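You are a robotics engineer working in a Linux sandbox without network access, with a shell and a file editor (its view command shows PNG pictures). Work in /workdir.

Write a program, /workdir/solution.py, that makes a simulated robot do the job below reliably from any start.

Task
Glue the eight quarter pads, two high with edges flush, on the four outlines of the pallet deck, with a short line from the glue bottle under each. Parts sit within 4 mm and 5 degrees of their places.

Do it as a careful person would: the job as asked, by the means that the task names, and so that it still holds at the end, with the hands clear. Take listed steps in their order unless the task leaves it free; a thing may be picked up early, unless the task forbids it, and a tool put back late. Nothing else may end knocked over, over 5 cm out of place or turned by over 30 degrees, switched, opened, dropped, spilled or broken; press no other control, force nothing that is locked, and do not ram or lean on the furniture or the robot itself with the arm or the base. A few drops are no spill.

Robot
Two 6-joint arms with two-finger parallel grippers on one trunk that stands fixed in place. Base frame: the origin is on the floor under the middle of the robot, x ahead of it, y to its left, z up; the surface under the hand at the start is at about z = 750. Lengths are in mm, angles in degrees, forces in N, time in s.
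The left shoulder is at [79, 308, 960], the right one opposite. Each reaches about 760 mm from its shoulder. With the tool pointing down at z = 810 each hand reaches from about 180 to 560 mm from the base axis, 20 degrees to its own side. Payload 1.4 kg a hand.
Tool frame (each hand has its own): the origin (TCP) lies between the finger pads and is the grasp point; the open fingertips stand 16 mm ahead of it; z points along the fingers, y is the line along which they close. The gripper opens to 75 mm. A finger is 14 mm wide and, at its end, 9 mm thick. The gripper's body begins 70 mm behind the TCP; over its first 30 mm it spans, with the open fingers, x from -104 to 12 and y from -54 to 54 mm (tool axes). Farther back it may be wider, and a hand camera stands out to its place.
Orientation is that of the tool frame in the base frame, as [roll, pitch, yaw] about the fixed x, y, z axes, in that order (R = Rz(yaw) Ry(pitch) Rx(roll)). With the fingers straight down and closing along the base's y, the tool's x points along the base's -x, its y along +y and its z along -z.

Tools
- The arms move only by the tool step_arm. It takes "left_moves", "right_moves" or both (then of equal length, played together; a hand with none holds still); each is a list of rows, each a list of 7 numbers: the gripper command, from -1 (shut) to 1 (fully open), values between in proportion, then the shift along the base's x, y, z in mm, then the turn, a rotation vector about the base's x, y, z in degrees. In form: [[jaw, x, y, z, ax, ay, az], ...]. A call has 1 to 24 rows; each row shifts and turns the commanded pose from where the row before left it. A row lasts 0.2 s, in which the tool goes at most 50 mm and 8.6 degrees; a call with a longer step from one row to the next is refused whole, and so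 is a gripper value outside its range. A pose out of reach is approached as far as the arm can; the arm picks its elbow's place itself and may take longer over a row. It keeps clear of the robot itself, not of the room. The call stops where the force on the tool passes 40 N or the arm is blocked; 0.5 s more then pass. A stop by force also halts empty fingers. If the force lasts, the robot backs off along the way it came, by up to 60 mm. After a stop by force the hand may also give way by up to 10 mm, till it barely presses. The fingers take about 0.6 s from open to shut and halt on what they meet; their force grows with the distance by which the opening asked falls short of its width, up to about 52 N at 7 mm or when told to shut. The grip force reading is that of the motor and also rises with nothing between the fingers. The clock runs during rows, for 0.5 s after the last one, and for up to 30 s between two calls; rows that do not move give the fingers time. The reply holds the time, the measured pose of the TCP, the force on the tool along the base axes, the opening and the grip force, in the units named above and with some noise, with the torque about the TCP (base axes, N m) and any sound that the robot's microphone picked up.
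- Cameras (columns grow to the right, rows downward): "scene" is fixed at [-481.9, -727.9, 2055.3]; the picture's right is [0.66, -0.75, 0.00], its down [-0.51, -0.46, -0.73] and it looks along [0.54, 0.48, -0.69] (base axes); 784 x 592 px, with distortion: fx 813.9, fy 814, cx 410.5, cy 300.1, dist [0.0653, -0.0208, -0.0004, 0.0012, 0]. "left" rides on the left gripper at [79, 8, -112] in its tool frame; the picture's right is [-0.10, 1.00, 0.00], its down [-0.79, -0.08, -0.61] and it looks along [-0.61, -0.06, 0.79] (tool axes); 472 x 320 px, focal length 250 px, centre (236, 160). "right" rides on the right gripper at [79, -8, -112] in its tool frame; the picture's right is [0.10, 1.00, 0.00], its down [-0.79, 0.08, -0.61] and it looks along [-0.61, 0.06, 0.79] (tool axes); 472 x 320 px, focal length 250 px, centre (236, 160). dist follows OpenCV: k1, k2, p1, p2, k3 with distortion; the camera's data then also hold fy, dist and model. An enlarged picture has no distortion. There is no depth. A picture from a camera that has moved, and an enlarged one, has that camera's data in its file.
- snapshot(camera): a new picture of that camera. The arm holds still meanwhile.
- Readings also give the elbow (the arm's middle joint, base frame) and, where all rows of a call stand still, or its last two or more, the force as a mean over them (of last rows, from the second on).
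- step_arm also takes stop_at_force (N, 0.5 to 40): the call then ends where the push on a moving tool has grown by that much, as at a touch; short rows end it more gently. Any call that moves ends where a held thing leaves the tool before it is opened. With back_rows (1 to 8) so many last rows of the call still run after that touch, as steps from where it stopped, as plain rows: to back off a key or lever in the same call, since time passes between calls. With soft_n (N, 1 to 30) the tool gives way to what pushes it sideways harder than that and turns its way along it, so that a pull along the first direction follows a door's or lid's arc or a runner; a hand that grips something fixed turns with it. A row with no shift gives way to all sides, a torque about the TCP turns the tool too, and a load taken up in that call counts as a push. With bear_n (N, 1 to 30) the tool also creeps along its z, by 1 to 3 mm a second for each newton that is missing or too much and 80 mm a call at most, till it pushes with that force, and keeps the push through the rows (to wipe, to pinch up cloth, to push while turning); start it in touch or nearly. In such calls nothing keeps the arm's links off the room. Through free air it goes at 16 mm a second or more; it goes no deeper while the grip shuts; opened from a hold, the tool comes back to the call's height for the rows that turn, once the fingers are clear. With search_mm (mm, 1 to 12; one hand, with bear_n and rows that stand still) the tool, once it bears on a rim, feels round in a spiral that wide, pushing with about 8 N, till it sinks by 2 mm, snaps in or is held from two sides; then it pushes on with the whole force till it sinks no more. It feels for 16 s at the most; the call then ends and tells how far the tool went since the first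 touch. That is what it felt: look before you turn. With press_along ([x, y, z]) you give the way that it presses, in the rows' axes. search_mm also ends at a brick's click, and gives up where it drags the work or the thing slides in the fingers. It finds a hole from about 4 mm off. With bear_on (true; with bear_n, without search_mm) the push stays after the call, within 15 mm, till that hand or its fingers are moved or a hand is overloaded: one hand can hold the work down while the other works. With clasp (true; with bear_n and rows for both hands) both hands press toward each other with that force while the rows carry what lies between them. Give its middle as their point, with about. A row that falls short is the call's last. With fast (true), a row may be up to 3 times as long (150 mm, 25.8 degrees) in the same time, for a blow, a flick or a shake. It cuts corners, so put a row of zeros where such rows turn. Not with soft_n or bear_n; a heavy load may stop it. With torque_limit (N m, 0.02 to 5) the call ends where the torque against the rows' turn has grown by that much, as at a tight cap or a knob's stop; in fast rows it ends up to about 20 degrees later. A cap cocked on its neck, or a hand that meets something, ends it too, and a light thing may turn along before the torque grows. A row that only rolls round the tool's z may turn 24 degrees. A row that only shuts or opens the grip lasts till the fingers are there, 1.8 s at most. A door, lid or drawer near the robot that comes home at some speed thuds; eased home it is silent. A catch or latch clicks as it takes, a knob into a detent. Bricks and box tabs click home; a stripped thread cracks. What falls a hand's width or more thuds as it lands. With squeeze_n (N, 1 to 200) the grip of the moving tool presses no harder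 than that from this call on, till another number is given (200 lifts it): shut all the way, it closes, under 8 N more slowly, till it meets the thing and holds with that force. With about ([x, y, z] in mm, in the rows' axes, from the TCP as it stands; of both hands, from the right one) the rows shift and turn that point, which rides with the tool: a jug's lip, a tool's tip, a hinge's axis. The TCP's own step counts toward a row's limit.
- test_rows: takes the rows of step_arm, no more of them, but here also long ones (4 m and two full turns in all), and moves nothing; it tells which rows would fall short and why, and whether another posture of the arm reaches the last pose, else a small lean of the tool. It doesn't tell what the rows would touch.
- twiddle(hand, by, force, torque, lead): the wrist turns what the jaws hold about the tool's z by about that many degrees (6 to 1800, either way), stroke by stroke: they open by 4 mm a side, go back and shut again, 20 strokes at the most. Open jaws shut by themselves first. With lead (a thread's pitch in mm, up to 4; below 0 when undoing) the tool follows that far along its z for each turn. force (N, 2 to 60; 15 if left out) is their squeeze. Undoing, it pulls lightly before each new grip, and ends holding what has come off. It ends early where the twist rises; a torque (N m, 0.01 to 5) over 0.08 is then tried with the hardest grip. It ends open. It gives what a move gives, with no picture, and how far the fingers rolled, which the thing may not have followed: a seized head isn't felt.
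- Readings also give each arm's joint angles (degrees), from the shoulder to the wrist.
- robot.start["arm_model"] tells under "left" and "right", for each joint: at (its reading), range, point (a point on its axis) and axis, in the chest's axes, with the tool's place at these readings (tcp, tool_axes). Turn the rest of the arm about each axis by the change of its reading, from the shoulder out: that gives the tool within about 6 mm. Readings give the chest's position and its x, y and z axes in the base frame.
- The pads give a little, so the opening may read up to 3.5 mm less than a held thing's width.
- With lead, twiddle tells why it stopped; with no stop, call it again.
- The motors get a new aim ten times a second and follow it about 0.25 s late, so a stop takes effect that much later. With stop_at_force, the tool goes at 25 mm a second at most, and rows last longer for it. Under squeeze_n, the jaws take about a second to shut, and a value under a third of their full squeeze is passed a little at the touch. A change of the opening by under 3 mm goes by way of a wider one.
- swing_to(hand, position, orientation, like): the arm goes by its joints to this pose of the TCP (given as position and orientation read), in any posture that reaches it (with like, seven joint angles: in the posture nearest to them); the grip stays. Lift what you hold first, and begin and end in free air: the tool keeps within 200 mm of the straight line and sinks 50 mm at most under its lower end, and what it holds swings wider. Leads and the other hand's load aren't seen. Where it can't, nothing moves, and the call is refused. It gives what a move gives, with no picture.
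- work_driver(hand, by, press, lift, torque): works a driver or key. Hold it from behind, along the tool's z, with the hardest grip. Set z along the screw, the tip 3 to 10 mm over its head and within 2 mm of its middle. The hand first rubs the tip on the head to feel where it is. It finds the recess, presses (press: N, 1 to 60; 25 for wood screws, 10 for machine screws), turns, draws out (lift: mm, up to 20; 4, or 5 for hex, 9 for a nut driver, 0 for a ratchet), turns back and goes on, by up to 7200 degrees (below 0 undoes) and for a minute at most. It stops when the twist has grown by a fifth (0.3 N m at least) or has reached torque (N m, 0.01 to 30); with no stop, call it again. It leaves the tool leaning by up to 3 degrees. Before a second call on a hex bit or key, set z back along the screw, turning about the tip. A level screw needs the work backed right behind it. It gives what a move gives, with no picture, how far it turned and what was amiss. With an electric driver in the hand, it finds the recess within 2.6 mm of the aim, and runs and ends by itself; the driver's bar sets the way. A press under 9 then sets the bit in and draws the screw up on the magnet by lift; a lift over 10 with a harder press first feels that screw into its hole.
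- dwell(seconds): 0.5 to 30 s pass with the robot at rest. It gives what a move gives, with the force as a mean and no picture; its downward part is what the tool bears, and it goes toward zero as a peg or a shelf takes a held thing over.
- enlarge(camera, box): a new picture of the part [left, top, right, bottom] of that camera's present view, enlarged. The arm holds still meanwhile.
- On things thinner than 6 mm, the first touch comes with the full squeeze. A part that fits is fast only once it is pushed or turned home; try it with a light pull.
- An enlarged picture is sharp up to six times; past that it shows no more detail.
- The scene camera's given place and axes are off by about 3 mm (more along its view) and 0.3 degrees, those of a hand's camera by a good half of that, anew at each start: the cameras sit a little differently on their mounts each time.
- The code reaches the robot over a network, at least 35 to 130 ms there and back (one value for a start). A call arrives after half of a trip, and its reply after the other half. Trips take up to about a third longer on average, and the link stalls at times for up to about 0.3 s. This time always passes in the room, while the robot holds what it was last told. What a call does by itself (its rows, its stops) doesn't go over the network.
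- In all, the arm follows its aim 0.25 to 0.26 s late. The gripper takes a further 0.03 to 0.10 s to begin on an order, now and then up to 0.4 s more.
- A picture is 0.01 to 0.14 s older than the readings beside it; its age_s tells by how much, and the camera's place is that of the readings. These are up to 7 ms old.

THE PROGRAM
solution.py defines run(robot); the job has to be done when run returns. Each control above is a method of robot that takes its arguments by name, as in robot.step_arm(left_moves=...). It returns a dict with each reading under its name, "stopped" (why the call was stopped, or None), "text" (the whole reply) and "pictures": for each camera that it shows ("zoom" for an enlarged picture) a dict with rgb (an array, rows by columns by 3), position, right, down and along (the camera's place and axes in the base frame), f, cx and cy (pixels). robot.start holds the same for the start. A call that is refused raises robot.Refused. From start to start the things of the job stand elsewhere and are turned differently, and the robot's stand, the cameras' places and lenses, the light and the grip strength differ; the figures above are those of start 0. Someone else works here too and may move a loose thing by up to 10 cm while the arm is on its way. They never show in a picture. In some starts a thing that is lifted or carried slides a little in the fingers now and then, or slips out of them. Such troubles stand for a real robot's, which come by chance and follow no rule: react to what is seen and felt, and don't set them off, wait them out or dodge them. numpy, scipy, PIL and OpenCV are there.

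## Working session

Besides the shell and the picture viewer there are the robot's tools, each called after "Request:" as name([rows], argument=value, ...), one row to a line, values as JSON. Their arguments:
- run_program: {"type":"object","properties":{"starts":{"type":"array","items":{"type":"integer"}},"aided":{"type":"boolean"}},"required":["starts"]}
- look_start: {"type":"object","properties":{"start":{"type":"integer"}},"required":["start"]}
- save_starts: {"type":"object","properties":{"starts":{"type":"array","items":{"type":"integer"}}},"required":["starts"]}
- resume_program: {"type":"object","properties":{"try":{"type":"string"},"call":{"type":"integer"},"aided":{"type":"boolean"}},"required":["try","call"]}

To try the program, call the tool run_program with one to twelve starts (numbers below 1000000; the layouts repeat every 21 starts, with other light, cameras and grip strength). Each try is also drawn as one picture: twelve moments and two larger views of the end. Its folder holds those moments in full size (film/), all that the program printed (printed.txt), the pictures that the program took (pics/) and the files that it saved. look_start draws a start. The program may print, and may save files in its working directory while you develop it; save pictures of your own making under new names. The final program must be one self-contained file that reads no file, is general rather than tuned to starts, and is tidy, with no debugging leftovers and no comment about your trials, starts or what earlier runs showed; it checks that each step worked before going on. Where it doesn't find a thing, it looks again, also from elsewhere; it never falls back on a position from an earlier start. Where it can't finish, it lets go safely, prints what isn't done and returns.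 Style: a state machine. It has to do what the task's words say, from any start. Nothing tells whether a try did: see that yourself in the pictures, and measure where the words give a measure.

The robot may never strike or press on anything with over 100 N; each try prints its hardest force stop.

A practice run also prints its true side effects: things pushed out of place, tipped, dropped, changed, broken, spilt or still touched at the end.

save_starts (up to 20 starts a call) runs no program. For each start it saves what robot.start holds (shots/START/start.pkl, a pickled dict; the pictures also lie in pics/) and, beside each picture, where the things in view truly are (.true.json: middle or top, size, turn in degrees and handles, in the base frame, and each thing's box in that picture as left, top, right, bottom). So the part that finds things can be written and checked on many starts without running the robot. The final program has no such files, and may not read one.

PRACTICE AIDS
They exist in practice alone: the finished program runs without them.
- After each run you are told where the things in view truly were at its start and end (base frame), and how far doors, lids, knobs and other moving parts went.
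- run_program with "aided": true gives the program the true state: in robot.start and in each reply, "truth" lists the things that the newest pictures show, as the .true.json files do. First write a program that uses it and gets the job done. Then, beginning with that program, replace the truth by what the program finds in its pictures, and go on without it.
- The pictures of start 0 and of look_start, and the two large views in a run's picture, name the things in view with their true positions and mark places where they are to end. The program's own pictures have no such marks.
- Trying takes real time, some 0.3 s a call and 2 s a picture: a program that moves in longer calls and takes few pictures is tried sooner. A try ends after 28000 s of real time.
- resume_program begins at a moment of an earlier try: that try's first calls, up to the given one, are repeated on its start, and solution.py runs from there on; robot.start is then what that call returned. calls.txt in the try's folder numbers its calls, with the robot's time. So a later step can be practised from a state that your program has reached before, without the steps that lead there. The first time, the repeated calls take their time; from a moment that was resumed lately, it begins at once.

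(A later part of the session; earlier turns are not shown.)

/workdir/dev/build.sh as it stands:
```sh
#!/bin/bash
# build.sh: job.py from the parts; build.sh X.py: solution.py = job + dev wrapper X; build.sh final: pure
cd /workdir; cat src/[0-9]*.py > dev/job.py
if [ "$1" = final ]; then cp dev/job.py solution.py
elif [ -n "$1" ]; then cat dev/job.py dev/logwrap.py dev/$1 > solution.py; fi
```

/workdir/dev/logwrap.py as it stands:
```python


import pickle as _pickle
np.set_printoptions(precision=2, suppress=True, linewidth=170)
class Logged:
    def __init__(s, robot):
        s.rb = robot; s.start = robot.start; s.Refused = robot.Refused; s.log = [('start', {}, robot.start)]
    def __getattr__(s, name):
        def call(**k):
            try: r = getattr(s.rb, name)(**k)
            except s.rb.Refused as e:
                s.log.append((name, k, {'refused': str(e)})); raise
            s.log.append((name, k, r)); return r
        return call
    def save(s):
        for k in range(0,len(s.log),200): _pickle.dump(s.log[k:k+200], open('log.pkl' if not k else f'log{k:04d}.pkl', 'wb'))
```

```bash
cd /workdir; sed -n 1,270p src/40_plan.py
```

```text
# ------------------------------------------------------------------------------- the bench, plans

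PICK_HOVER, LAY_HOVER, BOTTLE_HOVER, GLUE_HOVER = 55.0, 45.0, 75.0, 22.0
BOTTLE_STANDOFF = 60.0
CAREFUL = 24.0           # a cost up to which a pick is a sure thing
LINE = 60.0              # the length of a line of glue
HOOK_DEPTH = 14.0        # how far below its top a fingertip hooks a pad
LONGEST_HAUL = 58.0      # how far one end of the deck may be drawn out; its middle goes less than 5 cm
NEAR_EDGE = shift(0.0, -DECK[Y], -2 * DECK[Z])     # in the deck's frame
DRAG = 0.5               # the share of a pressing fingertip's way that a pad follows
LOOK_TILTS = (-15, 0, 15, 30)     # with the first, the camera looks almost straight down
ENDS = turn(Z, np.array([0.0, 180.0]))     # a pad can be taken from either end

# Doubts about the deck's pose: from anywhere, from over a spot, and from near where it was last seen.
LOST = (6.0, 6.0, 3.0, 1.0, 1.0, 2.0)
ROUGH = (2.0, 2.0, 1.2, 0.25, 0.25, 0.4)
LEVEL = (1.5, 1.5, 0.3, 0.08, 0.08, 0.2)
KNOWN = (0.5, 0.8, 0.12, 0.04, 0.04, 0.12)

# Ways to hold a pad: the tool's poses in the pad's frame, a cost for each, and the opening to use.
Grips = namedtuple("Grips", "poses costs opening")


def laying_grips():
    """Square grips near the pad's middle, with which it can be laid exactly."""
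    tilt, back = combinations((0, -10, -20, 10, 20, 28, 35), (0, -20, 12, 24))
    costs = 0.3 * np.abs(tilt) + 0.012 * tilt ** 2 + 0.015 * back ** 2 + 20 * (back < 0)
    return Grips(shift(-back, 0.0, 6.0) @ pointing(tilt), costs, 68.0)


def fetching_grips():
    """Grips that only bring a pad nearer. For more reach they may be slanted, askew or at its very end."""
    tilt, back, roll, yaw = combinations((-20, 0, 15, 28, 36, 42, 47, 51), (-20, 0, 12, 24, 34, 42), (0, -9, 9, -15, 15), (0, -16, 16))
    poses = turn(Z, yaw) @ turn(X, roll) @ pointing(tilt)
    lowest = apply(poses, np.vstack([finger(sign, 70.0)[:4] for sign in (-1, 1)]))[..., Z].min(1)
    z = 5 - PAD[Z] - lowest - np.abs(roll) / 4 + 0.8 * np.maximum(tilt - 42, 0) * (roll == 0)
    y = (8 * poses[:, X, Z] * poses[:, X, Y] + (2.5 - z) * poses[:, Z, Y]) / poses[:, Y, Y]
    poses = shift(-back, y, z) @ poses
    bite = PAD[X] - np.abs(apply(poses, [(0, -28, 9), (0, 28, 9)])[..., X]).max(1)
    costs = 0.1 * np.abs(tilt) + 0.02 * np.maximum(tilt - 35, 0) ** 2 + 0.6 * np.abs(roll) + np.abs(yaw)
    keep = (bite > 10) & (roll * yaw >= 0) & ((yaw == 0) | (tilt > 20))
    return Grips(poses[keep], (costs + 40 * np.exp(-bite / 10))[keep], OPEN)


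LAYING, FETCHING = laying_grips(), fetching_grips()


@dataclass(eq=False)
class Loose:
    """A pad on the bench."""
    pose: np.ndarray
    seen_from: float     # the distance at which its pose was measured
    hits: int = 1
    tried: tuple = ()    # the tool's poses in the attempts on it that failed

    def reluctance(self, tools):
        """A cost for doing again what has failed."""
        return 10.0 * len(self.tried) + 25 * likeness(tools, self.tried)


@dataclass(eq=False)
class Spot:
    """An outline and what stands on it; poses are in the deck's frame."""
    place: np.ndarray
    pads: list
    glued_at: float = -np.inf
    drawn_at: float = None
    strokes: int = 0
    white: float = 0.0   # the area of glue seen on it

    def add(self, pad):
        self.pads.append(pad)
        self.glued_at, self.strokes, self.white = -np.inf, 0, 0

    def surface(self, layer=None):
        return raised(self.place, 2 * PAD[Z] * (len(self.pads) if layer is None else layer))


# A pad's move: `grip` is the tool in the pad's frame; it goes to `spot`, or else to `goal` on the bench.
Move = namedtuple("Move", "cost arm pad start grip goal spot")
Pull = namedtuple("Pull", "cost arm pad start end force way length")
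Gluing = namedtuple("Gluing", "cost arm grip take strokes")      # strokes: spot, start, end
Haul = namedtuple("Haul", "cost arm spot grip goal")             # grip: the tool in the deck's frame


def overlap(pad, other):
    return distance(apply(pad, [(-24, 0, 0), (0, 0, 0), (24, 0, 0)]), [Solid(other, PAD)]).min() < 12


def nearer_end(pad, like):
    """A pad's pose, taken from the end that makes it most like another."""
    return pad @ ENDS[int(pad[:3, X] @ like[:3, X] < 0)]


def shelf_gap(deck, spot):
    """The room between the robot's shelf and the stack that is to stand on a spot."""
    return distance(apply(deck @ spot.surface(2), rim(PAD, 1.0)[0]), [SHELF]).min(-1)


def propped(deck, slope, rise=0.0):
    """The deck sloping up from its near edge, which is on the jig's floor or so far above it."""
    return levelled(deck @ NEAR_EDGE, DECK_TOP - 2 * DECK[Z] + rise) @ turn(X, slope) @ inv(NEAR_EDGE)


def ground(top):
    return block(np.eye(4), (-1000, 1500), (-1500, 1500), (0, top))


def grip_efforts(arm, pads, grips, hover, solids):
    """The effort for each pad pose, end and grip, at the pad and above it."""
    tools = pads[..., None, None, :, :] @ ENDS[:, None] @ grips.poses
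    cost = arm.effort(tools, grips.opening, solids)
    fine = np.isfinite(cost)
    cost[fine] = np.maximum(cost[fine], arm.effort(raised(tools[fine], hover), grips.opening, solids))
    return cost


def some(grips, which):
    return Grips(grips.poses[which], grips.costs[which], grips.opening)


def fingertip_strokes(pad, way, arm):
    """Tool poses from which the shut fingers can draw a pad along `way`, hooked behind one of its
    sides or else pressing on its top; for each, how far it can take the pad and how askew it acts."""
    lean, tilt, spin = combinations((0, -12, 12, -26, 26), (0, 20, 33, 42, 49, 55, 60, 65), (0, -70, 70, -88, 88, -105, 105))
    turned = turn(Z, heading(pad[:3, 3] - arm.chain.stand[:3, 3]) + lean) @ pointing(tilt) @ turn(Z, spin)
    sections = np.vstack([finger(sign, 0.0)[:12] for sign in (-1, 1)]).reshape(2, 3, 4, 3)
    points = apply(turned, np.linspace(sections[:, :-1], sections[:, 1:], 9).reshape(-1, 3))
    lowest, every = points[np.arange(len(points)), points[..., Z].argmin(1)], np.arange(len(points))
    local = way @ pad[:3, :3]
    sides = [*[(x, y * PAD[Y], 0, y) for x in (-38, -18, 0, 18, 38) for y in (-1, 1)], (-PAD[X], 0, -1, 0), (PAD[X], 0, 1, 0)]
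    for x, y, *normal in [*sides, *product((-34, -12, 12, 34), (-15, 0, 15), [0], [0])]:
        contact, outward = apply(pad, [(x, y, PAD[Z])])[0], pad[:3, :2] @ normal
        if outward @ way < -0.6:
            below = points[..., Z] < lowest[:, None, Z] + HOOK_DEPTH + 2
            places = contact + 5 * outward - points[every, np.where(below, points @ outward, np.inf).argmin(1)]
            places[:, Z] = contact[Z] - HOOK_DEPTH - lowest[:, Z]
            askew = 0.15 * abs(x * local[Y] - y * local[X]) + 25 * (1 + outward @ way)
            yield shift(*places.T) @ turned, np.inf, askew + 0.08 * tilt
        elif not outward.any():
            ahead = ((PAD[:2] - [x, y] * np.sign(local[:2])) / (np.abs(local[:2]) + 1e-6)).min()
            yield shift(*(contact - lowest).T) @ turned, (ahead - 20) / (1 / DRAG - 1), 12 + 0.08 * tilt


class Bench:
    """What is known of the things, and the plans that follow from it."""

    def __init__(self, deck, arms):
        self.deck, self.arms = deck, arms
        self.frame = levelled(deck, TABLE)
        self.spots = [Spot(shift(x, y), []) for x, y in OUTLINES]
        self.loose = []
        self.bottle = None
        self.card_end = 55.0
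        self.daring = CAREFUL     # the most that a pick may cost

    @property
    def bearer(self):
        """The arm that holds the bottle, if any."""
        return next((arm for arm in self.arms if arm.holding == "bottle"), None)

    # -- what stands in the way

    def surroundings(self):
        """The robot's shelf and what lines the work top: racks left, stock right, the card behind."""
        far = [x for x, y, _ in apply(inv(self.frame), [pad.pose[:3, 3] for pad in self.sure_pads()] or np.zeros((0, 3)))
               if x > -50 and y > 250]
        self.card_end = min([self.card_end, *[x - 90 for x in far]])
        return [SHELF,
                block(self.frame, (-1000, -435), (-130, 150), (0, 110)),
                block(self.frame, (-1000, -450), (105, 200), (0, 138)),
                block(self.frame, (485, 1200), (-60, 700), (0, 180)),
                block(self.frame @ shift(y=266.0) @ turn(X, -20.0), (-1000, self.card_end), (0, 200), (0, 290))]

    def jig(self):
        """The jig with the deck in it."""
        corners = np.vstack([apply(inv(self.frame) @ self.deck, rim(DECK, 300.0)[0]), (-160, -114, -3), (160, 114, 0)])
        return block(self.frame, *np.array([corners.min(0), corners.max(0)]).T - [[0], [0], [2]])

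    def stacks(self, layers=0, but=None):
        heights = [(spot, max(len(spot.pads), layers)) for spot in self.spots if spot is not but]
        return [Solid(self.deck @ raised(spot.place, n * PAD[Z]), PAD * [1, 1, n]) for spot, n in heights if n]

    def holder(self, with_bottle=True):
        if self.bottle is None:
            return []
        solids = [column(self.bottle, 30, TABLE, HOLDER_RIM), Solid(levelled(self.bottle, TABLE), np.array([0, 0, 8.0]), 46)]
        return solids + [column(self.bottle, BOTTLE_RADIUS, TABLE, HOLDER_FLOOR + BOTTLE_LENGTH)] * with_bottle

    def standing_bottle(self):
        return self.holder(not self.bearer)[2:]

    def solids(self, but=None, layers=0, with_bottle=True):
        return (self.surroundings() + self.holder(with_bottle) + self.stacks(layers, but)
                + [Solid(pad.pose, PAD) for pad in self.loose if pad is not but])

    def airways(self):
        """The solids for a journey, which keeps above the loose pads wherever they may lie."""
        top = HOLDER_FLOOR + BOTTLE_LENGTH if self.bottle is None else TABLE + 2 * PAD[Z] + 5
        return self.surroundings() + self.holder(not self.bearer) + self.stacks() + [ground(top)]

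    # -- where the pads are

    def note(self, view, hidden=()):
        """Bring the loose pads up to date with a picture."""
        hidden = [*hidden, *[shape_of(solid) for solid in self.stacks() + self.standing_bottle()]]
        fresh = [pose for pose in find_pads(view, self.frame, self.deck, hidden) if self.on_top(pose, 0.0)]
        mask, cardboard = view.without(hidden), view.cardboard()
        for pad in list(self.loose):
            span = norm(pad.pose[:3, 3] - view.eye) ** 2 / (view.eye[Z] - TABLE)
            match = [k for k, pose in enumerate(fresh) if overlap(pose, pad.pose)]
            top = apply(pad.pose, np.c_[combinations((-38, 0, 38), (-16, 16)).T, [PAD[Z]] * 6])
            if match:
                pose = fresh.pop(match[0])
                pad.hits += 1
                if span < pad.seen_from or span < 500:
                    pad.pose, pad.seen_from = pose, span
            elif span < 900 and view.shows(top, mask).all() and view.sample(cardboard, view.pixels(top)).mean() < 0:
                self.loose.remove(pad)
        self.loose += [Loose(pose, norm(pose[:3, 3] - view.eye) ** 2 / (view.eye[Z] - TABLE)) for pose in fresh]

    def sight(self, view, spot, deck, hidden=(), doubts=(ROUGH,)):
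        """The deck near a guess, as a picture shows it round a spot; None if the picture is at odds with that.
        Of the doubts, a wider one has to fit clearly better."""
        fits = [self.track_deck(view, spot.place, deck, hidden, doubt) for doubt in doubts]
        fit = fits[np.argmax([fit.found * (1 - 0.03 * k) - 2 * k for k, fit in enumerate(fits)])]
        return fit.pose if fit.found >= 0.45 * fit.shown - 5 else None

    def find_deck_again(self, view, guesses, doubt):
        """Take the deck to be where it fits a picture best; returns whether it does fit."""
        fits, before = [], self.deck
        for self.deck in guesses:
            fits.append(self.track_deck(view, np.eye(4), self.deck, (), doubt))
        fit = max(fits, key=lambda fit: fit.found)
        fits = fit.found >= max(60, 0.55 * fit.shown)
        self.deck = fit.pose if fits else before
        return fits

    def track_deck(self, view, place, deck, hidden, doubt):
        """Fit the deck by its edges, its outlines and the pads laid so far; `doubt` holds at a place on it."""
        def model(frame):
            groups = by_contrast(view, frame, flat_edges(view, frame, apply(local, points), normals, None, masks[0]))
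            for other in self.spots:
                if other.pads:
                    edges = top_edges(view, frame, local @ other.pads[-1], masks[len(other.pads)])
                    groups += [by_contrast(view, frame, edges)[0], foot_edges(view, frame, local @ other.place, beside)]
                else:
                    groups.append(outline_edges(view, frame, local @ other.place, masks[0]))
            return groups

        local, (points, normals) = inv(place), rim(DECK, 5.0, 5.0)
        masks = [self.clear_above(view, layer, hidden) for layer in range(3)]
        laid = [shape_of(Solid(self.deck @ pad, PAD - 0.7)) for other in self.spots for pad in other.pads]
        beside = view.without(laid, masks[2], margin=0)
        fit = track(view, deck @ place, model, doubt, (8, 5, 3, 2, 2))
        return fit._replace(pose=fit.pose @ local)

    def clear_above(self, view, layer, hidden=()):
        """The part of a picture in which nothing stands before so many layers of pads."""
        taller = [Solid(self.deck @ pad, PAD + 0.5) for spot in self.spots for pad in spot.pads[layer:]]
        return view.without([*hidden, *map(shape_of, taller + self.standing_bottle())])

    def on_top(self, poses, margin):
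        local = (inv(self.frame) @ poses)[..., :2, 3]
        low, high = np.array(BENCH).T
        return ((local > low + margin) & (local < high - margin)).all(-1)

    def sure_pads(self):
        return [pad for pad in self.loose if pad.hits > 1 or pad.seen_from < 350]
```

```bash
cd /workdir; sed -n 271,530p src/40_plan.py
```

```text
    def openings(self):
        """The places still to be filled, as spot and layer, the lower layer first."""
        return [(spot, layer) for layer in (0, 1) for spot in self.spots if len(spot.pads) <= layer]

    # -- plans for the pads

    def lay_costs(self, spot, layer):
        """For each arm, end and laying grip."""
        pad = self.deck @ raised(spot.surface(layer), PAD[Z])
        solids = self.solids(but=spot) + [stack._replace(radius=8.0) for stack in self.stacks(layer + 1, spot)]
        costs = np.array([grip_efforts(arm, pad, LAYING, LAY_HOVER, solids) for arm in self.arms]) + LAYING.costs
        return costs + (np.inf if shelf_gap(self.deck, spot) < 0 else 0)

    def pick_efforts(self, poses, but, layers, grips, bearer=None):
        """For each arm, pose of the pad, end and grip, while `bearer` holds the bottle out of the way."""
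        solids = self.solids(but, layers, with_bottle=not bearer) + [self.jig()]
        busy = np.full(poses.shape[:-2] + (len(ENDS), len(grips.poses)), np.inf)
        return np.array([busy if arm is bearer else grip_efforts(arm, poses, grips, PICK_HOVER, solids) for arm in self.arms])

    def pick_costs(self, pad, layers, grips, extra=0.0, bearer=None):
        """For each arm, end and grip; inf where that is more than is dared."""
        costs = self.pick_efforts(pad.pose, pad, layers, grips, bearer) + extra
        costs += 25 * likeness(pad.pose @ ENDS[:, None] @ grips.poses, pad.tried)
        return np.where(costs < self.daring, costs + 10 * len(pad.tried), np.inf)

    def fetch_costs(self, pad, bearer=None):
        return self.pick_costs(pad, 0, FETCHING, FETCHING.costs, bearer)

    def matches(self):
        """The best moves that take pads straight to the places still to be filled: one list entry
        for each opening, None where no pad is handy."""
        openings, pads = self.openings(), self.sure_pads()
        picks = {layer: [self.pick_costs(pad, layer + 1, LAYING) for pad in pads] for layer in {layer for _, layer in openings}}
        table = []
        for spot, layer in openings:
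            lay = self.lay_costs(spot, layer)
            table.append([])
            for pad, pick in zip(pads, picks[layer]):
                total = pick.min(1) + lay.min(1)
                a, g = np.unravel_index(total.argmin(), total.shape)
                goal = raised(spot.surface(layer), PAD[Z]) @ ENDS[lay[a, :, g].argmin()]
                start = pad.pose @ ENDS[pick[a, :, g].argmin()]
                table[-1].append(Move(total[a, g], self.arms[a], pad, start, LAYING.poses[g], goal, spot))
        costs = [[min(move.cost, 2e4 / (1 + layer)) for move in row] for row, (_, layer) in zip(table, openings)]
        moves = [None] * len(openings)
        for row, col in zip(*linear_sum_assignment(np.reshape(costs, (len(openings), len(pads))))):
            if np.isfinite(table[row][col].cost):
                moves[row] = table[row][col]
        return moves

    def free_places(self, but=None):
        """Poses on the bench with room for a pad and for the fingers round it."""
        x, y, yaw = combinations(*[np.arange(low + 25, high, 25.0) for low, high in BENCH], (0, 45, 90, 135))
        places = self.frame @ flat(x, y, PAD[Z], yaw)
        edge = apply(places, rim(PAD, 25.0)[0] - [0, 0, 10])
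        free = distance(edge, self.solids(but=but) + [self.jig()]).min(1) > 24
        return places[free & (apply(inv(self.frame), edge)[..., Y].min(1) > BENCH[Y][0])]

    def prospects(self, places, pad, spot, layer):
        """For each place on the bench, the cost of getting a pad from there to the spot: straight
        or, if no arm that can lay it there can get at it now, by one more fetch."""
        lays = self.lay_costs(spot, layer).min(1)
        best = np.unique(np.argsort(lays)[:, :3 if self.daring == CAREFUL else 8])
        picks = self.pick_efforts(places, pad, layer + 1, some(LAYING, best)).min(2)
        costs = np.where(picks < 0.6 * self.daring, picks + lays[:, None, best], np.inf).min((0, 2))
        able = np.isfinite(lays.min(1))
        if self.daring > CAREFUL and self.fetch_costs(pad)[able].min() > 2 * CAREFUL:
            plain = some(FETCHING, FETCHING.costs < 12)
            picks = (self.pick_efforts(places, pad, 0, plain) + plain.costs)[able].min((0, 2, 3))
            costs = np.minimum(costs, np.where(picks < 1.5 * CAREFUL, picks + 70, np.inf))
        return costs

    def fetch(self, pad, spot, bearer):
        """The best move of a pad to a place on the bench from which it can go on to the spot."""
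        picks = self.fetch_costs(pad, bearer)
        if not np.isfinite(picks.min()):
            return None
        places = self.free_places(pad)
        onward = self.prospects(places, pad, spot, len(spot.pads))
        places, onward = places[np.isfinite(onward)], onward[np.isfinite(onward)]
        moves, solids = [], self.solids(but=pad) + [self.jig()]
        for arm, pick in zip(self.arms, picks):
            for g in np.argsort(pick.min(0))[:8]:
                if np.isfinite(pick[:, g].min()) and len(places):
                    total = grip_efforts(arm, places, some(FETCHING, [g]), PICK_HOVER, solids)[..., 0]
                    total += (3 * pick[:, g].min() + onward + 0.02 * apart(places, pad.pose))[:, None]
                    k, end = np.unravel_index(total.argmin(), total.shape)
                    start = pad.pose @ ENDS[pick[:, g].argmin()]
                    moves.append(Move(total[k, end], arm, pad, start, FETCHING.poses[g], places[k] @ ENDS[end], None))
        return cheapest(moves)

    def awkwardness(self, poses, pad, bearer):
        """How hard a pad would be to fetch in each of these poses."""
        costs = self.pick_efforts(poses, pad, 0, FETCHING, bearer) + FETCHING.costs
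        return np.minimum(costs.min((0, 2, 3)), 100.0)

    def pull(self, pad, bearer):
        """The best stroke that draws a pad along, on a straight way to where it is easier to fetch."""
        solids = self.solids(but=pad, with_bottle=not bearer) + [self.jig()]
        arms = [arm for arm in self.arms if arm is not bearer]
        ways, lengths = turn(Z, np.arange(0, 360, 20.0))[:, :3, X], np.array([0, 15, 30, 50, 70, 95, 125, 160.0])
        poses = shift(*np.moveaxis(lengths[:, None, None] * ways, -1, 0)) @ pad.pose
        gaps = distance(apply(poses, rim(PAD, 15.0)[0] - [0, 0, 10]), solids).min(-1)
        free = np.logical_and.accumulate((gaps >= np.minimum(12, gaps[0] - 1)) & self.on_top(poses, 25.0))
        free &= np.any([apart(poses, arm.chain.stand) < apart(pad.pose, arm.chain.stand) - 1 for arm in arms], 0)
        gains = np.zeros(free.shape)
        gains[free] = self.awkwardness(pad.pose[None], pad, bearer) - self.awkwardness(poses[free], pad, bearer)
        gains += 10 * len(pad.tried) * free - 0.1 * lengths[:, None]
        pulls = []
        for n in np.argsort(-gains.max(0)):
            if gains[:, n].max() > 5 and len({tuple(pull.way) for pull in pulls}) < 3:
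                pulls += self.strokes(arms, pad, ways[n], lengths[gains[:, n].argmax()], gains[:, n].max(), solids)
        return cheapest(pulls)

    @staticmethod
    def strokes(arms, pad, way, length, gain, solids):
        """The strokes that take a pad so far along a way, or a part of it."""
        pulls, solids = [], solids + [ground(TABLE - 4)]
        for arm in arms:
            for starts, most, askew in fingertip_strokes(pad.pose, way, arm):
                efforts = arm.effort(starts, 0.0, solids + [Solid(pad.pose, PAD - 9)])
                fine = np.flatnonzero(np.isfinite(efforts))
                starts, efforts, askew = starts[fine], efforts[fine], askew[fine]
                efforts = np.maximum(efforts, arm.effort(raised(starts, 30.0), 0.0, solids))
                for part in np.unique(np.minimum([18, 40, 65, 90], min(length, most))) if len(fine) and most > 8 else ():
                    ends = shift(*way * (part + 10 if np.isinf(most) else part / DRAG)) @ starts
                    efforts = np.maximum(efforts, arm.effort(ends, 0.0, solids))
                    cost = efforts + askew + pad.reluctance(starts) - gain - 15 * part / length
                    k = cost.argmin()
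                    if np.isfinite(cost[k]):
                        pulls.append(Pull(cost[k], arm, pad, starts[k], ends[k], 2.0 * np.isfinite(most), way, part))
        return pulls

    def next_task(self, wet):
        """What to do next, given the spots with wet glue: a Move, a Pull, a Gluing, a Haul or nothing."""
        for self.daring, layers in ((CAREFUL, 1), (np.inf, 1), (CAREFUL, 2), (np.inf, 2)):
            moves = dict(zip(self.openings(), self.matches()))
            next_up = {spot: move for (spot, layer), move in moves.items()
                       if layer == len(spot.pads) and (move or np.isfinite(self.lay_costs(spot, layer).min()))}
            ready = [next_up[spot] for spot in wet if next_up.get(spot)]
            due = {spot: move for spot, move in next_up.items() if len(spot.pads) < layers} or next_up
            lacking = [spot for spot in due if not due[spot]]
            promised = [move.pad for move in moves.values() if move]
            idle = [pad for pad in self.sure_pads() if pad not in promised and len(pad.tried) < 6]
            shielded = [pad for pad in idle if self.bottle is not None and apart(pad.pose, self.bottle) < 175]
            if self.bearer:
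                task = self.preparation(lacking, shielded, self.bearer)
            elif ready:
                task = ready[0]
            else:
                task = self.preparation(lacking, idle)
                task = self.clearing(lacking, shielded, task) or task or self.gluing([spot for spot in due if due[spot]])
            if task:
                return task
        return None if self.bearer else self.haul()

    def preparation(self, spots, pads, bearer=None):
        """A move or a pull that makes one of the pads handy for one of the spots."""
        for spot in spots:
            move = cheapest([self.fetch(pad, spot, bearer) for pad in pads])
            if move:
                return move
        return cheapest([self.pull(pad, bearer) for pad in pads if spots and np.isinf(self.fetch_costs(pad, bearer).min())])

    def clearing(self, spots, pads, otherwise):
        """A way to lift the bottle out, if that lets the other arm get at a pad which it could hardly move else."""
        if isinstance(otherwise, Move) or (otherwise and (otherwise.pad not in pads or otherwise.length > 25)):
            return None
        pads = [pad for pad in pads if self.fetch_costs(pad).min() > 50]
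        tasks = [(self.preparation(spots, pads, arm), arm) for arm in self.arms]
        return cheapest(plan._replace(cost=plan.cost + 3 * task.cost * isinstance(task, Pull))
                        for task, arm in tasks if task for plan in self.bottle_plans([arm], []))

    def putting_aside(self, arm, grip):
        """The best place on the bench for the pad that an arm holds."""
        places = self.free_places()
        cost = grip_efforts(arm, places, Grips(grip[None], None, OPEN), PICK_HOVER, self.solids() + [self.jig()])[..., 0]
        cost += 0.05 * apart(places, arm.pose)[:, None]
        k, end = np.unravel_index(cost.argmin(), cost.shape)
        return cheapest([Move(cost[k, end], arm, None, None, grip, places[k] @ ENDS[end], None)])

    # -- plans for the deck, where the robot's shelf hangs over an outline

    def deck_at(self, length, end):
        """The deck with one end (-1 or 1) drawn so far away from the robot, and the other half as far."""
        way = flat(0.0, 0.75 * length, 0.0, end * np.degrees(length / (4 * DECK[X])))
        return propped(self.frame @ NEAR_EDGE @ way @ inv(NEAR_EDGE), PROPPED)

    def haul(self):
        """The best way to draw the deck clear of the shelf, with one of its far stacks for a handle."""
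        covered = min((spot for spot, _ in self.openings()), key=lambda spot: shelf_gap(self.deck, spot))
        if shelf_gap(self.deck, covered) > 2:
            return None
        goals = [self.deck_at(length, np.sign(covered.place[X, 3])) for length in np.linspace(20, LONGEST_HAUL, 9)]
        goal, hauls = next((goal for goal in goals if shelf_gap(goal, covered) > 18), goals[-1]), []
        for arm, spot in product(self.arms, [spot for spot in self.spots if spot.pads and spot.place[Y, 3] > 0]):
            pads = np.array([self.deck, goal]) @ spot.pads[-1]
            grips = spot.pads[-1] @ ENDS[:, None] @ LAYING.poses
            cost = grip_efforts(arm, pads, LAYING, PICK_HOVER, self.solids(but=spot)).max(0)
            cost += LAYING.costs + 0.5 * np.abs(grips[..., X, 3])
            hauls.append(Haul(cost.min(), arm, spot, grips.reshape(-1, 4, 4)[cost.argmin()], goal))
        return cheapest(hauls)

    # -- plans for the glue

    def gluing(self, spots):
        """The best way to take the bottle and draw a line on as many of these spots as one grip allows."""
        if self.bottle is None:
            return None
        return cheapest(plan for plan in self.bottle_plans(self.arms, spots) if plan.strokes)

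    def bottle_plans(self, arms, spots):
        headings = turn(Z, np.arange(0, 360, 10.0))
        solids = self.solids(with_bottle=False)
        for arm, tilt in product(arms, (30, 40, 50, 60)):
            grip = shift(z=BOTTLE_GRIP) @ pointing(tilt)

            def best_heading(tips, standoffs=0.0):
                tools = tips[:, None] @ headings @ grip @ shift(z=standoffs)
                twisted = np.abs(arm.chain.inverse(tools[0])[:, 4:] - [90, 0]) @ [0.3, 0.1]
                cost = arm.effort(tools, OPEN, solids).max(0) + twisted
                return cost.min(), headings[cost.argmin()]

            tip = shift(*self.bottle[:3, 3])
            cost, facing = best_heading(raised(tip, np.array([0, BOTTLE_HOVER, 0])), [[0], [0], [-BOTTLE_STANDOFF]])
            strokes = []
            for spot in spots:
                lane = (0, 10, -10)[spot.strokes % 3]
                ends = self.deck @ spot.surface() @ shift(np.array([-LINE, LINE]) / 2, lane)
                ends = shift(*ends[np.argsort(-apart(ends, arm.chain.stand)), :3, 3].T)
                effort, way = best_heading(np.concatenate([ends, raised(ends, GLUE_HOVER)]))
                cost += min(effort, 1000)
                if np.isfinite(effort):
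                    strokes.append((spot, *(ends @ way)))
            yield Gluing(cost + 0.5 * abs(tilt - 42), arm, grip, tip @ facing, strokes)

    # -- places to look from

    def viewpoints(self, arm, target, spans, tilts=LOOK_TILTS):
        """Tool poses that put a point in the free part of the picture, their joint angles and effort."""
        bearing, tilt, span = combinations(np.arange(0, 360, 15), tilts, spans)
        poses = flat(*target[:3, 3], bearing) @ pointing(tilt) @ shift(0.42 * span - 79, 0.0, 112 - 0.91 * span)
        cost = arm.effort(raised(poses, -15.0), OPEN, self.airways()) + arm.effort(poses, OPEN, self.airways())
        sight = np.linspace(target[:3, 3] + [0, 0, 35], apply(poses, [(79, 0, -112)])[:, 0], 12)
        keep = (cost < 40) & (distance(sight, [SHELF] + self.standing_bottle()).min(0) > 10)
        return poses[keep], arm.chain.inverse(poses[keep]), (cost + 0.1 * span + 0.3 * np.abs(tilt))[keep]


def cheapest(plans):
    return min((plan for plan in plans if plan and np.isfinite(plan.cost)), key=lambda plan: plan.cost, default=None)
```

```bash
cd /workdir; sed -n 1,270p src/50_job.py
```

```text
# --------------------------------------------------------------------------------------- the job

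WET = 210.0          # seconds for which a line of glue is trusted to be wet
GRABS = 4.0          # seconds on the glue after which a pad can't be lifted off again
SETTING = 6.0        # seconds for which a laid pad is held still
GLUE_PRESS, GLUE_SPEED = 6.0, 2.2
LOW_HOVER, LAST_HOVER = 9.0, 3.5
LOOKOUTS = ((-290, -30), (-290, 190), (-70, 210), (290, 200), (290, -30))    # in the deck's frame
MOST_STEPS, MOST_TROUBLES, MOST_SURVEYS, MOST_TOUCHES, MOST_HAULS = 300, 25, 3, 6, 4
LEVEL_PART = np.array([1, 1, 0, 0, 0, 1])     # of a twist


@dataclass
class Landing:
    """A pad on its way down to its place."""
    goal: np.ndarray     # in the deck's frame
    deck: np.ndarray     # as last seen from over the place
    bias: np.ndarray     # what is added to the goal, for the way the pad drifts as it comes down
    error: np.ndarray = None
    touches: int = 0
    down: bool = False   # whether it may rest on the glue


class Job:
    """The state machine. Each state is a method that returns the next state, or None at the end."""

    def __init__(self, robot):
        self.arms = [Arm(robot, "left"), Arm(robot, "right")]
        self.arm = self.arms[0]      # the one at work
        self.bench = None
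        self.calibrated = False
        self.sightings = []
        self.postures = {}           # while calibrating: the joint angles each arm has looked from
        self.task = None             # the Move, Pull or Gluing under way
        self.gluing = None           # the last Gluing
        self.landing = None
        self.lookouts_used = []
        self.surveys = self.hauls = 0
        self.state = self.find_deck

    def run(self):
        troubles = 0
        for _ in range(MOST_STEPS):
            try:
                self.state = self.state()
            except Trouble as trouble:
                print(f"{self.state.__name__}: {trouble}")
                self.arm.mishaps.append(self.arm.pose)
                troubles += 1
                self.state = self.recover if troubles < MOST_TROUBLES else None
            if self.state is None:
                break
        self.withdraw()

    # -- helpers

    @property
    def now(self):
        return max(arm.reply["time_s"] for arm in self.arms)

    def park(self, arm):
        if norm(arm.pose[:3, 3] - arm.rest[:3, 3]) > 40:
            arm.travel(arm.rest, self.bench.airways())

    def use(self, arm):
        """Put an arm to work, with the other one out of its way."""
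        for other in self.arms:
            if other is not arm:
                self.park(other)
        self.arm = arm
        return arm

    def look_at(self, target, arms=None, spans=(270, 330, 400, 480), tilts=LOOK_TILTS, afresh=False):
        """A picture of a place by the handiest arm; `afresh`, from where none was taken yet."""
        choices = []
        for arm in arms or [arm for arm in self.bench.arms if not arm.holding]:
            poses, joints, cost = self.bench.viewpoints(arm, target, spans, tilts)
            cost = cost + 0.06 * norm(joints - arm.q, axis=1) + 8 * (arm is not self.arm)
            for used in self.lookouts_used if afresh else ():
                cost += 40 * np.exp(-norm(step_between(poses, used[None]) * [1, 1, 1, 2, 2, 2], axis=1) / 90)
            choices += [(c, arm, pose) for c, pose in zip(cost, poses)]
        if not choices:
            raise Trouble("no place to look from")
        _, arm, pose = min(choices, key=lambda choice: choice[0])
        self.lookouts_used.append(pose)
        self.use(arm).travel(pose, self.bench.airways())
        return arm.look()

    def add_sighting(self, view, guesses):
        """Calibrate with one more picture of the bare deck; returns whether the picture shows it."""
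        for guess in guesses:
            fit = fit_deck(view, guess)
            if fit:
                deck = self.bench.deck if self.sightings else levelled(fit.pose, DECK_TOP)
                seen = inv(view.camera) @ fit.pose
                self.sightings.append(Sighting(self.arm, view.reading, self.arm.rising, seen, inv(fit.information)))
                self.bench.deck = calibrate(self.arms, self.sightings, deck)
                return True
        return False

    def gauge_bottle(self):
        """Measure how the bottle sits in the fingers; returns whether that is still a good hold."""
        arm = self.arm
        view = arm.look_at_hold()
        fit = fit_held_bottle(view, view.tool @ arm.in_hand)
        if fit:
            arm.in_hand = inv(view.tool) @ fit.pose
        slid = step_between(self.gluing.grip, inv(arm.in_hand))
        return bool(fit) and norm(slid[:3]) < 14 and norm(slid[3:]) < 8

    def held_shape(self, view):
        return shape_of(Solid(view.tool @ self.arm.in_hand, PAD + 1))

    def aim(self):
        """The tool's pose that lays the held pad on its place."""
        return self.arm.tool_for(self.landing.deck @ self.landing.goal @ twist(self.landing.bias))

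    def sight_landing(self, *doubts):
        """Measure how far the held pad is from its place; returns whether the deck could be made out."""
        arm, landing = self.arm, self.landing
        view = arm.look_at_hold()
        pad = follow_slide(view, view.tool @ arm.in_hand)
        arm.in_hand = inv(view.tool) @ pad
        deck = self.bench.sight(view, self.task.spot, landing.deck, [self.held_shape(view)], doubts)
        if deck is not None:
            landing.deck = deck
        landing.error = untwist(inv(landing.deck @ landing.goal) @ pad)
        return deck is not None

    def is_wet(self, spot):
        return self.now - spot.glued_at < WET

    # -- states: getting to know the bench

    def find_deck(self):
        """Look round, and take a second look at whatever might be the deck."""
        self.sightings, self.postures = [], {}
        for bearing in (15.0, 50.0, -20.0, -55.0):
            guesses = [turn(Z, bearing) @ flat(440.0, 0.0, DECK_TOP, -90.0)]
            for _ in range(2):
                if guesses:
                    self.bench = Bench(guesses[0], self.arms)
                    view = self.look_at(guesses[0], spans=(360, 400, 450), afresh=True)
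                    guesses = deck_candidates(view)
                    if self.add_sighting(view, guesses):
                        self.bench = Bench(self.bench.deck, [arm for arm in self.arms if apart(arm.motors.stand, self.bench.deck) < 670])
                        return self.calibrate
        print("The pallet deck is nowhere to be seen.")
        return None

    def calibrate(self):
        bench = self.bench
        for arm in sorted(bench.arms, key=lambda arm: arm is not self.arm):
            poses, joints, _ = bench.viewpoints(arm, bench.deck, (310, 350, 400))
            tried = self.postures.setdefault(arm, [arm.q])
            while len(poses) and sum(s.arm is arm for s in self.sightings) < 7 and len(tried) < 12:
                best = np.min([norm((joints - q) * [1, 1, 1, 1, 1, 0.5], axis=1) for q in tried], 0).argmax()
                tried.append(joints[best])
                self.use(arm).travel(poses[best], self.bench.airways())
                view = arm.look()
                self.add_sighting(view, [bench.deck, *deck_candidates(view)[:1]])
        arms = [arm for arm in bench.arms if sum(s.arm is arm for s in self.sightings) >= 3]
        if not arms:
            self.sightings = []
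            raise Trouble("the deck was seen too seldom")
        self.bench, self.calibrated = Bench(bench.deck, arms), True
        return self.survey

    def survey(self):
        bench = self.bench
        self.surveys += 1
        targets = [bench.frame @ shift(x, y, 2 * PAD[Z]) for x, y in LOOKOUTS]
        if bench.bottle is None:
            targets.insert(0, bench.frame @ shift(0.0, 130.0, 100.0))
        while targets and not self.all_found():
            view = self.look_at(targets.pop(0), spans=(330, 400, 480), afresh=self.surveys > 1)
            if bench.bottle is None:
                fit = find_bottle(view, bench.frame)
                bench.bottle = fit and shift(*fit.pose[:2, 3], HOLDER_FLOOR)
            bench.note(view)
            targets.sort(key=lambda target: apart(target, self.arm.pose))
        for pad in [pad for pad in bench.loose if pad not in bench.sure_pads()]:
            bench.note(self.look_at(raised(pad.pose, PAD[Z]), afresh=True))
        bench.loose = bench.sure_pads()
        return self.plan

    def all_found(self):
        return self.bench.bottle is not None and len(self.bench.sure_pads()) >= len(self.bench.openings())

    # -- states: choosing what to do

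    def plan(self):
        bench = self.bench
        wet = sorted(filter(self.is_wet, bench.spots), key=lambda spot: spot.glued_at)
        self.task = bench.next_task(wet) if bench.openings() else None
        if self.all_found():
            self.surveys = 0
        elif self.surveys < MOST_SURVEYS and not (isinstance(self.task, Move) and self.task.spot):
            return self.survey
        if isinstance(self.task, Haul) and self.hauls == MOST_HAULS:
            return None
        if bench.bearer and not self.task:
            self.use(bench.bearer)
            return self.return_bottle
        return {Move: self.pick, Pull: self.pull, Gluing: self.take_bottle, Haul: self.haul_deck}.get(type(self.task))

    # -- states: the pads

    def pull(self):
        bench, pad = self.bench, self.task.pad
        planned = pad.pose
        bench.note(self.look_at(raised(pad.pose, PAD[Z]), [self.task.arm]))
        if pad not in bench.loose or apart(pad.pose, planned) > 12:
            return self.plan
        arm, before = self.use(self.task.arm), nearer_end(pad.pose, planned)
        start = before @ inv(planned) @ self.task.start
        pad.tried += (start,)
        arm.jaw = 0.0
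        arm.travel(raised(start, 30.0), self.bench.airways())
        arm.settle(raised(start, 30.0), 2.0)
        fit = fit_pad(arm.look(), before, (8, 8, 4, 0.3, 0.3, 5), (20, 12, 8, 5, 3, 2.5), least=28)
        if fit and apart(fit.pose, before) < 20:
            start = shift(*(fit.pose @ inv(before) @ start - start)[:3, 3]) @ start
            arm.line(raised(start, 26.0), speed=8.0)
            arm.settle(raised(start, 26.0), 2.0)
        end = self.task.end @ inv(self.task.start) @ start
        press = dict(push=(0, 0, -self.task.force), at=(0, 0, FINGERTIP))
        arm.line(start, speed=8.0, **press)
        arm.line(end, speed=6.0, **press)
        arm.line(raised(arm.pose, 40.0))
        arm.jaw = OPEN
        pad.pose, pad.seen_from = shift(*self.task.way * self.task.length) @ before, np.inf
        bench.note(self.look_at(raised(pad.pose, PAD[Z]), [arm]))
        if apart(pad.pose, before) > 4:
            pad.tried = ()
        return self.plan

    def pick(self):
        bench, move = self.bench, self.task
        arm, pad, start = self.use(move.arm), move.pad, move.start
        arm.jaw = (LAYING if move.spot else FETCHING).opening
        arm.travel(raised(start @ move.grip, PICK_HOVER), self.bench.airways())
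        view = arm.look()
        fit = fit_pad(view, start, reaches=(20, 12, 8, 5, 3, 2.5))
        bench.note(view)
        if not fit:
            pad.hits, pad.seen_from, pad.tried = 0, np.inf, (*pad.tried, start @ move.grip)
            return self.plan
        if apart(fit.pose, start) > 15:
            return self.plan
        if pad not in bench.loose:
            bench.loose.append(pad)
        pad.pose = start = levelled(fit.pose, fit.pose[Z, 3])
        goal = start @ move.grip
        pad.tried += (goal,)
        if not np.isfinite(arm.effort(goal[None], arm.jaw - 4, bench.solids(but=pad))[0]):
            return self.plan
        arm.approach(goal)
        if pad_has_gone(arm.look(), start):
            arm.line(raised(goal, PICK_HOVER))
            return self.plan
        arm.descend(goal)
        arm.take_hold("pad", start, 2.5 if move.spot else 15.0)
        bench.loose.remove(pad)
        arm.line(raised(goal, PICK_HOVER))
        return self.gauge_pad if move.spot else self.set_down

    def gauge_pad(self):
```

```bash
cd /workdir; sed -n 271,530p src/50_job.py
```

```text
        """Measure how the pad sits in the fingers; its edges show best over the bare bench."""
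        arm = self.arm
        hover = raised(arm.taken_from @ self.task.grip, PICK_HOVER)
        if apart(arm.pose, hover) > 20:
            arm.travel(hover, self.bench.airways())
        arm.centre_hold()
        view = arm.look_at_hold()
        fit = fit_held_pad(view, view.tool @ arm.in_hand)
        if not fit:
            raise Trouble("can't make out the pad in the fingers")
        arm.in_hand = inv(view.tool) @ fit.pose
        return self.bring_pad

    def set_down(self):
        arm, bench, goal = self.arm, self.bench, self.task.goal
        arm.travel(raised(arm.tool_for(goal), PICK_HOVER), self.bench.airways())
        view = arm.look_at_hold()
        bench.note(view, [self.held_shape(view)])
        if distance(apply(goal, rim(PAD, 20.0)[0]), bench.solids()).min() < 6:
            raise Trouble("the place for the pad is taken")
        arm.line(raised(arm.tool_for(goal), LOW_HOVER))
        arm.line(raised(arm.tool_for(goal), -1.0), speed=5.0, push=(0, 0, -1))
        pad = Loose(levelled(arm.pose @ arm.in_hand, goal[Z, 3]), 400.0, 2)
        arm.let_go(OPEN)
        bench.loose.append(pad)
        arm.line(raised(arm.pose, PICK_HOVER))
        bench.note(arm.look())
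        return self.plan

    def bring_pad(self):
        """Carry the pad to just above its place, which on another pad is halfway to that one's edges."""
        arm, spot, goal = self.arm, self.task.spot, self.task.goal
        if spot.pads:
            goal = goal @ twist(0.5 * LEVEL_PART * untwist(inv(goal) @ nearer_end(spot.pads[-1], goal)))
        self.landing = Landing(goal, self.bench.deck, np.zeros(6))
        arm.travel(raised(self.aim(), LAY_HOVER), self.bench.airways())
        if not self.sight_landing(LEVEL, ROUGH):
            arm.line(raised(self.aim(), LAY_HOVER + 25))
            if not self.sight_landing(LEVEL, ROUGH):
                raise Trouble("the deck isn't where it was")
        arm.line(arm.above(self.aim(), LOW_HOVER), speed=12.0)
        self.sight_landing(KNOWN, LEVEL)
        arm.line_up(self.aim(), LOW_HOVER, 1.2)
        return self.lower_pad

    def lower_pad(self):
        """Touch the pad down; if it is off its place, lift it again before the glue grabs."""
        arm, landing, spot = self.arm, self.landing, self.task.spot
        arm.line_up(self.aim(), LAST_HOVER, 0.8)
        self.sight_landing(KNOWN, LEVEL)
        arm.line_up(self.aim(), LAST_HOVER, 0.5)
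        began, landing.down = self.now, True
        arm.touch_down(self.aim())
        self.sight_landing(KNOWN, LEVEL)
        misfit = max(apart(landing.goal @ twist(landing.error), place) for place in [spot.place, *spot.pads])
        good = misfit < 2.1 + 0.3 * landing.touches and abs(landing.error[5]) < 2.5
        landing.touches += 1
        if good or landing.touches == MOST_TOUCHES or self.now - began > GRABS:
            return self.fix_pad
        arm.lift_off(LAST_HOVER + 2)
        landing.down = False
        landing.bias -= 0.3 * landing.error * LEVEL_PART
        return self.lower_pad

    def fix_pad(self):
        arm, landing = self.arm, self.landing
        arm.wait(2.0)
        arm.press(2.0)
        arm.wait(SETTING)
        self.task.spot.add(landing.goal @ twist(landing.error * LEVEL_PART))
        self.landing = None
        arm.let_go(LAYING.opening)
        arm.line(raised(arm.pose, PICK_HOVER))
        return self.check_pad

    def check_pad(self):
        """See that the pad has stayed where it was laid."""
        bench, spot = self.bench, self.task.spot
        for attempt in range(3):
            view = self.look_at(bench.deck @ spot.surface(), tilts=LOOK_TILTS[1:], afresh=True) if attempt else self.arm.look()
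            deck = bench.sight(view, spot, bench.deck)
            if deck is not None and pad_lies_at(view, deck @ spot.pads[-1], bench.clear_above(view, len(spot.pads))):
                return self.plan
        if (glue_on(view, bench.deck @ spot.surface(len(spot.pads) - 1)) > 1).sum() >= 30:
            spot.pads.pop()
        raise Trouble("the pad isn't to be seen where it was laid")

    # -- states: the deck

    def haul_deck(self):
        """Lift the deck's far edge over the jig's stops, and draw the deck out from under the shelf."""
        bench, haul = self.bench, self.task
        arm = self.use(haul.arm)
        self.hauls += 1
        arm.jaw = LAYING.opening
        arm.travel(raised(bench.deck @ haul.grip, PICK_HOVER), bench.airways())
        deck = bench.sight(arm.look(), haul.spot, bench.deck)
        if deck is None:
            return self.locate_deck
        arm.approach(deck @ haul.grip)
        arm.descend(deck @ haul.grip)
        arm.take_hold("deck", bench.deck)
        for pose in (bench.deck, haul.goal):
            arm.line(arm.tool_for(propped(pose, PROPPED + 3.0, 3.0)), speed=5.0)
            arm.settle(arm.tool_for(propped(pose, PROPPED + 3.0, 3.0)), 1.5)
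        aim = goal = arm.tool_for(haul.goal)
        for _ in range(4):
            arm.line(aim, speed=3.0, push=(0, 0, -LOADS["deck"].weight))
            if apart(arm.pose, goal) < 3:
                break
            aim = shift(*np.clip(step_between(arm.pose, goal)[:2], -4, 4)) @ aim
        return self.locate_deck

    def locate_deck(self):
        """Let go of the deck and see where it lies."""
        arm, bench = self.arm, self.bench
        if arm.holding:
            bench.deck = arm.pose @ arm.in_hand
            arm.let_go(LAYING.opening)
            arm.line(raised(arm.pose, PICK_HOVER))
        seen, home = 0, levelled(bench.frame, DECK_TOP)
        on_the_way = home @ twist(np.linspace(0, 1, 6)[:, None] * untwist(inv(home) @ self.task.goal))
        for _ in range(5):
            view = self.look_at(bench.deck, afresh=True)
            seen += bench.find_deck_again(view, *(([bench.deck], ROUGH) if seen else ([bench.deck, *on_the_way], LOST)))
            if seen == 3:
                return self.plan
        raise Trouble("the deck can't be made out")

    # -- states: the glue

    def take_bottle(self):
        bench, plan = self.bench, self.task
        self.gluing = plan
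        arm, standoff = self.use(plan.arm), plan.grip @ shift(z=-BOTTLE_STANDOFF)
        arm.jaw = OPEN
        arm.travel(plan.take @ standoff, self.bench.airways())
        fit = fit_bottle(arm.look(), plan.take, reaches=(20, 12, 8, 5, 3, 2.5), share=0.6)
        if not fit:
            bench.bottle = None
            raise Trouble("the bottle isn't where it was")
        take = flat(*fit.pose[:2, 3], HOLDER_FLOOR, heading(plan.take[:3, X]))
        bench.bottle = take
        arm.line(take @ standoff, take @ plan.grip, speed=14.0)
        arm.settle(take @ plan.grip, 2.0)
        arm.take_hold("bottle", take)
        arm.line(raised(arm.pose, BOTTLE_HOVER), speed=10.0)
        if not self.gauge_bottle():
            raise Trouble("the bottle doesn't sit right in the fingers")
        return self.draw_lines if plan.strokes else self.plan

    def draw_lines(self):
        arm, plan = self.arm, self.task

        def tool(tip, height):
            pose = raised(tip, height) @ plan.grip
            return shift(*(raised(tip, height) - pose @ arm.in_hand)[:3, 3]) @ pose

        for spot, start, end in plan.strokes:
            arm.travel(tool(start, GLUE_HOVER), self.bench.airways())
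            if not self.gauge_bottle():
                break
            arm.line(tool(start, 5.0), speed=10.0)
            arm.settle(tool(start, 5.0), 1.5)
            press = dict(push=(0, 0, -GLUE_PRESS - min(spot.strokes, 2)), at=arm.in_hand[:3, 3])
            spot.strokes += 1
            spot.drawn_at = self.now
            arm.line(tool(start, -2.0), tool(end, -2.0), speed=GLUE_SPEED, **press)
            arm.line(tool(end, GLUE_HOVER), speed=10.0)
        return self.return_bottle

    def return_bottle(self):
        arm, home = self.arm, self.bench.bottle
        arm.travel(raised(arm.tool_for(home), BOTTLE_HOVER), self.bench.airways())
        self.gauge_bottle()
        arm.settle(raised(arm.tool_for(home), BOTTLE_HOVER), 2.5)
        for offset in ((0, 0), (0, 6), (0, -6), (6, 0), (-6, 0)):
            goal = shift(*offset) @ arm.tool_for(home)
            arm.line(raised(goal, 40.0), speed=10.0)
            arm.settle(raised(goal, 40.0), 2.0)
            arm.line(goal, speed=7.0, push=(0, 0, -1.5))
            self.gauge_bottle()
            if (arm.pose @ arm.in_hand)[Z, 3] < HOLDER_FLOOR + 7:
                break
        else:
            raise Trouble("the bottle doesn't go down into its holder")
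        arm.let_go(OPEN)
        arm.line(arm.pose @ shift(z=-BOTTLE_STANDOFF), speed=14.0)
        if not fit_bottle(arm.look(), home, (6, 6, 3, 3, 3, 0), (12, 8, 5, 3, 2.5), 0.6):
            self.bench.bottle = None
            raise Trouble("the bottle doesn't stand in its holder")
        return self.inspect_glue

    def inspect_glue(self):
        bench = self.bench
        unchecked = [spot for spot in bench.spots if spot.drawn_at]
        for attempt in range(7):
            if unchecked:
                unchecked.append(unchecked.pop(0))
                view = self.look_at(bench.deck @ unchecked[0].surface(), afresh=attempt > 3)
                deck = bench.sight(view, unchecked[0], bench.deck)
                for spot in list(unchecked) if deck is not None else ():
                    mask = bench.clear_above(view, len(spot.pads))
                    if view.shows(apply(deck @ spot.surface(), rim((38, 18), 8.0)[0]), mask).all():
                        white = glue_on(view, deck @ spot.surface())
                        if (white - spot.white * (spot.strokes <= 3) > 1).sum() >= 30:
                            spot.glued_at = spot.drawn_at
                        spot.white, spot.drawn_at = white, None
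                        unchecked.remove(spot)
        return self.plan

    # -- states: after trouble, and at the end

    def recover(self):
        arm = self.arm
        arm.wait(0.5)
        if arm.holding and arm.opening < 35:
            arm.holding = arm.in_hand = None
        if arm.holding == "deck":
            return self.locate_deck
        landing, self.landing = self.landing, None
        if landing and landing.down and arm.holding:
            self.landing = landing
            return self.fix_pad
        if not arm.holding:
            arm.grip(max(arm.jaw, LAYING.opening))
        if arm.pose[Z, 3] < 950:
            arm.line(raised(arm.pose, float(np.clip(900 - arm.pose[Z, 3], 10, 60))), speed=10.0)
        if not self.calibrated:
            return self.calibrate if self.sightings else self.find_deck
        if arm.holding == "bottle":
            return self.return_bottle
        if arm.holding == "pad":
            self.task = self.bench.putting_aside(arm, inv(arm.in_hand))
            return self.set_down if self.task else None
        return self.plan

    def withdraw(self):
        """Put back whatever is still held, and take the hands away."""
        for arm in sorted(self.arms, key=lambda arm: arm is not self.arm):
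            try:
                if arm.holding in ("pad", "bottle"):
                    goal = arm.tool_for(arm.taken_from)
                    self.use(arm).travel(raised(goal, BOTTLE_HOVER), self.bench.airways())
                    arm.line(goal, speed=7.0, push=(0, 0, -1))
                if arm.holding:
                    arm.let_go(OPEN)
                    arm.line(arm.pose @ shift(z=-BOTTLE_STANDOFF), speed=14.0)
                self.park(arm)
            except Trouble as trouble:
                print(f"withdraw: {trouble}")
        self.arm.wait(15)
        left = len(self.bench.openings())
        print(f"Not done: {left} of the eight pads aren't glued on." if left else "All eight pads are glued on.")


def run(robot):
    Job(robot).run()
```

```bash
cd /workdir/dev; ./build.sh final; cmp ../solution.py ../tmp/final_042.py && echo same; python -c "import ast;ast.parse(open('../solution.py').read())"
```

```text
same
```

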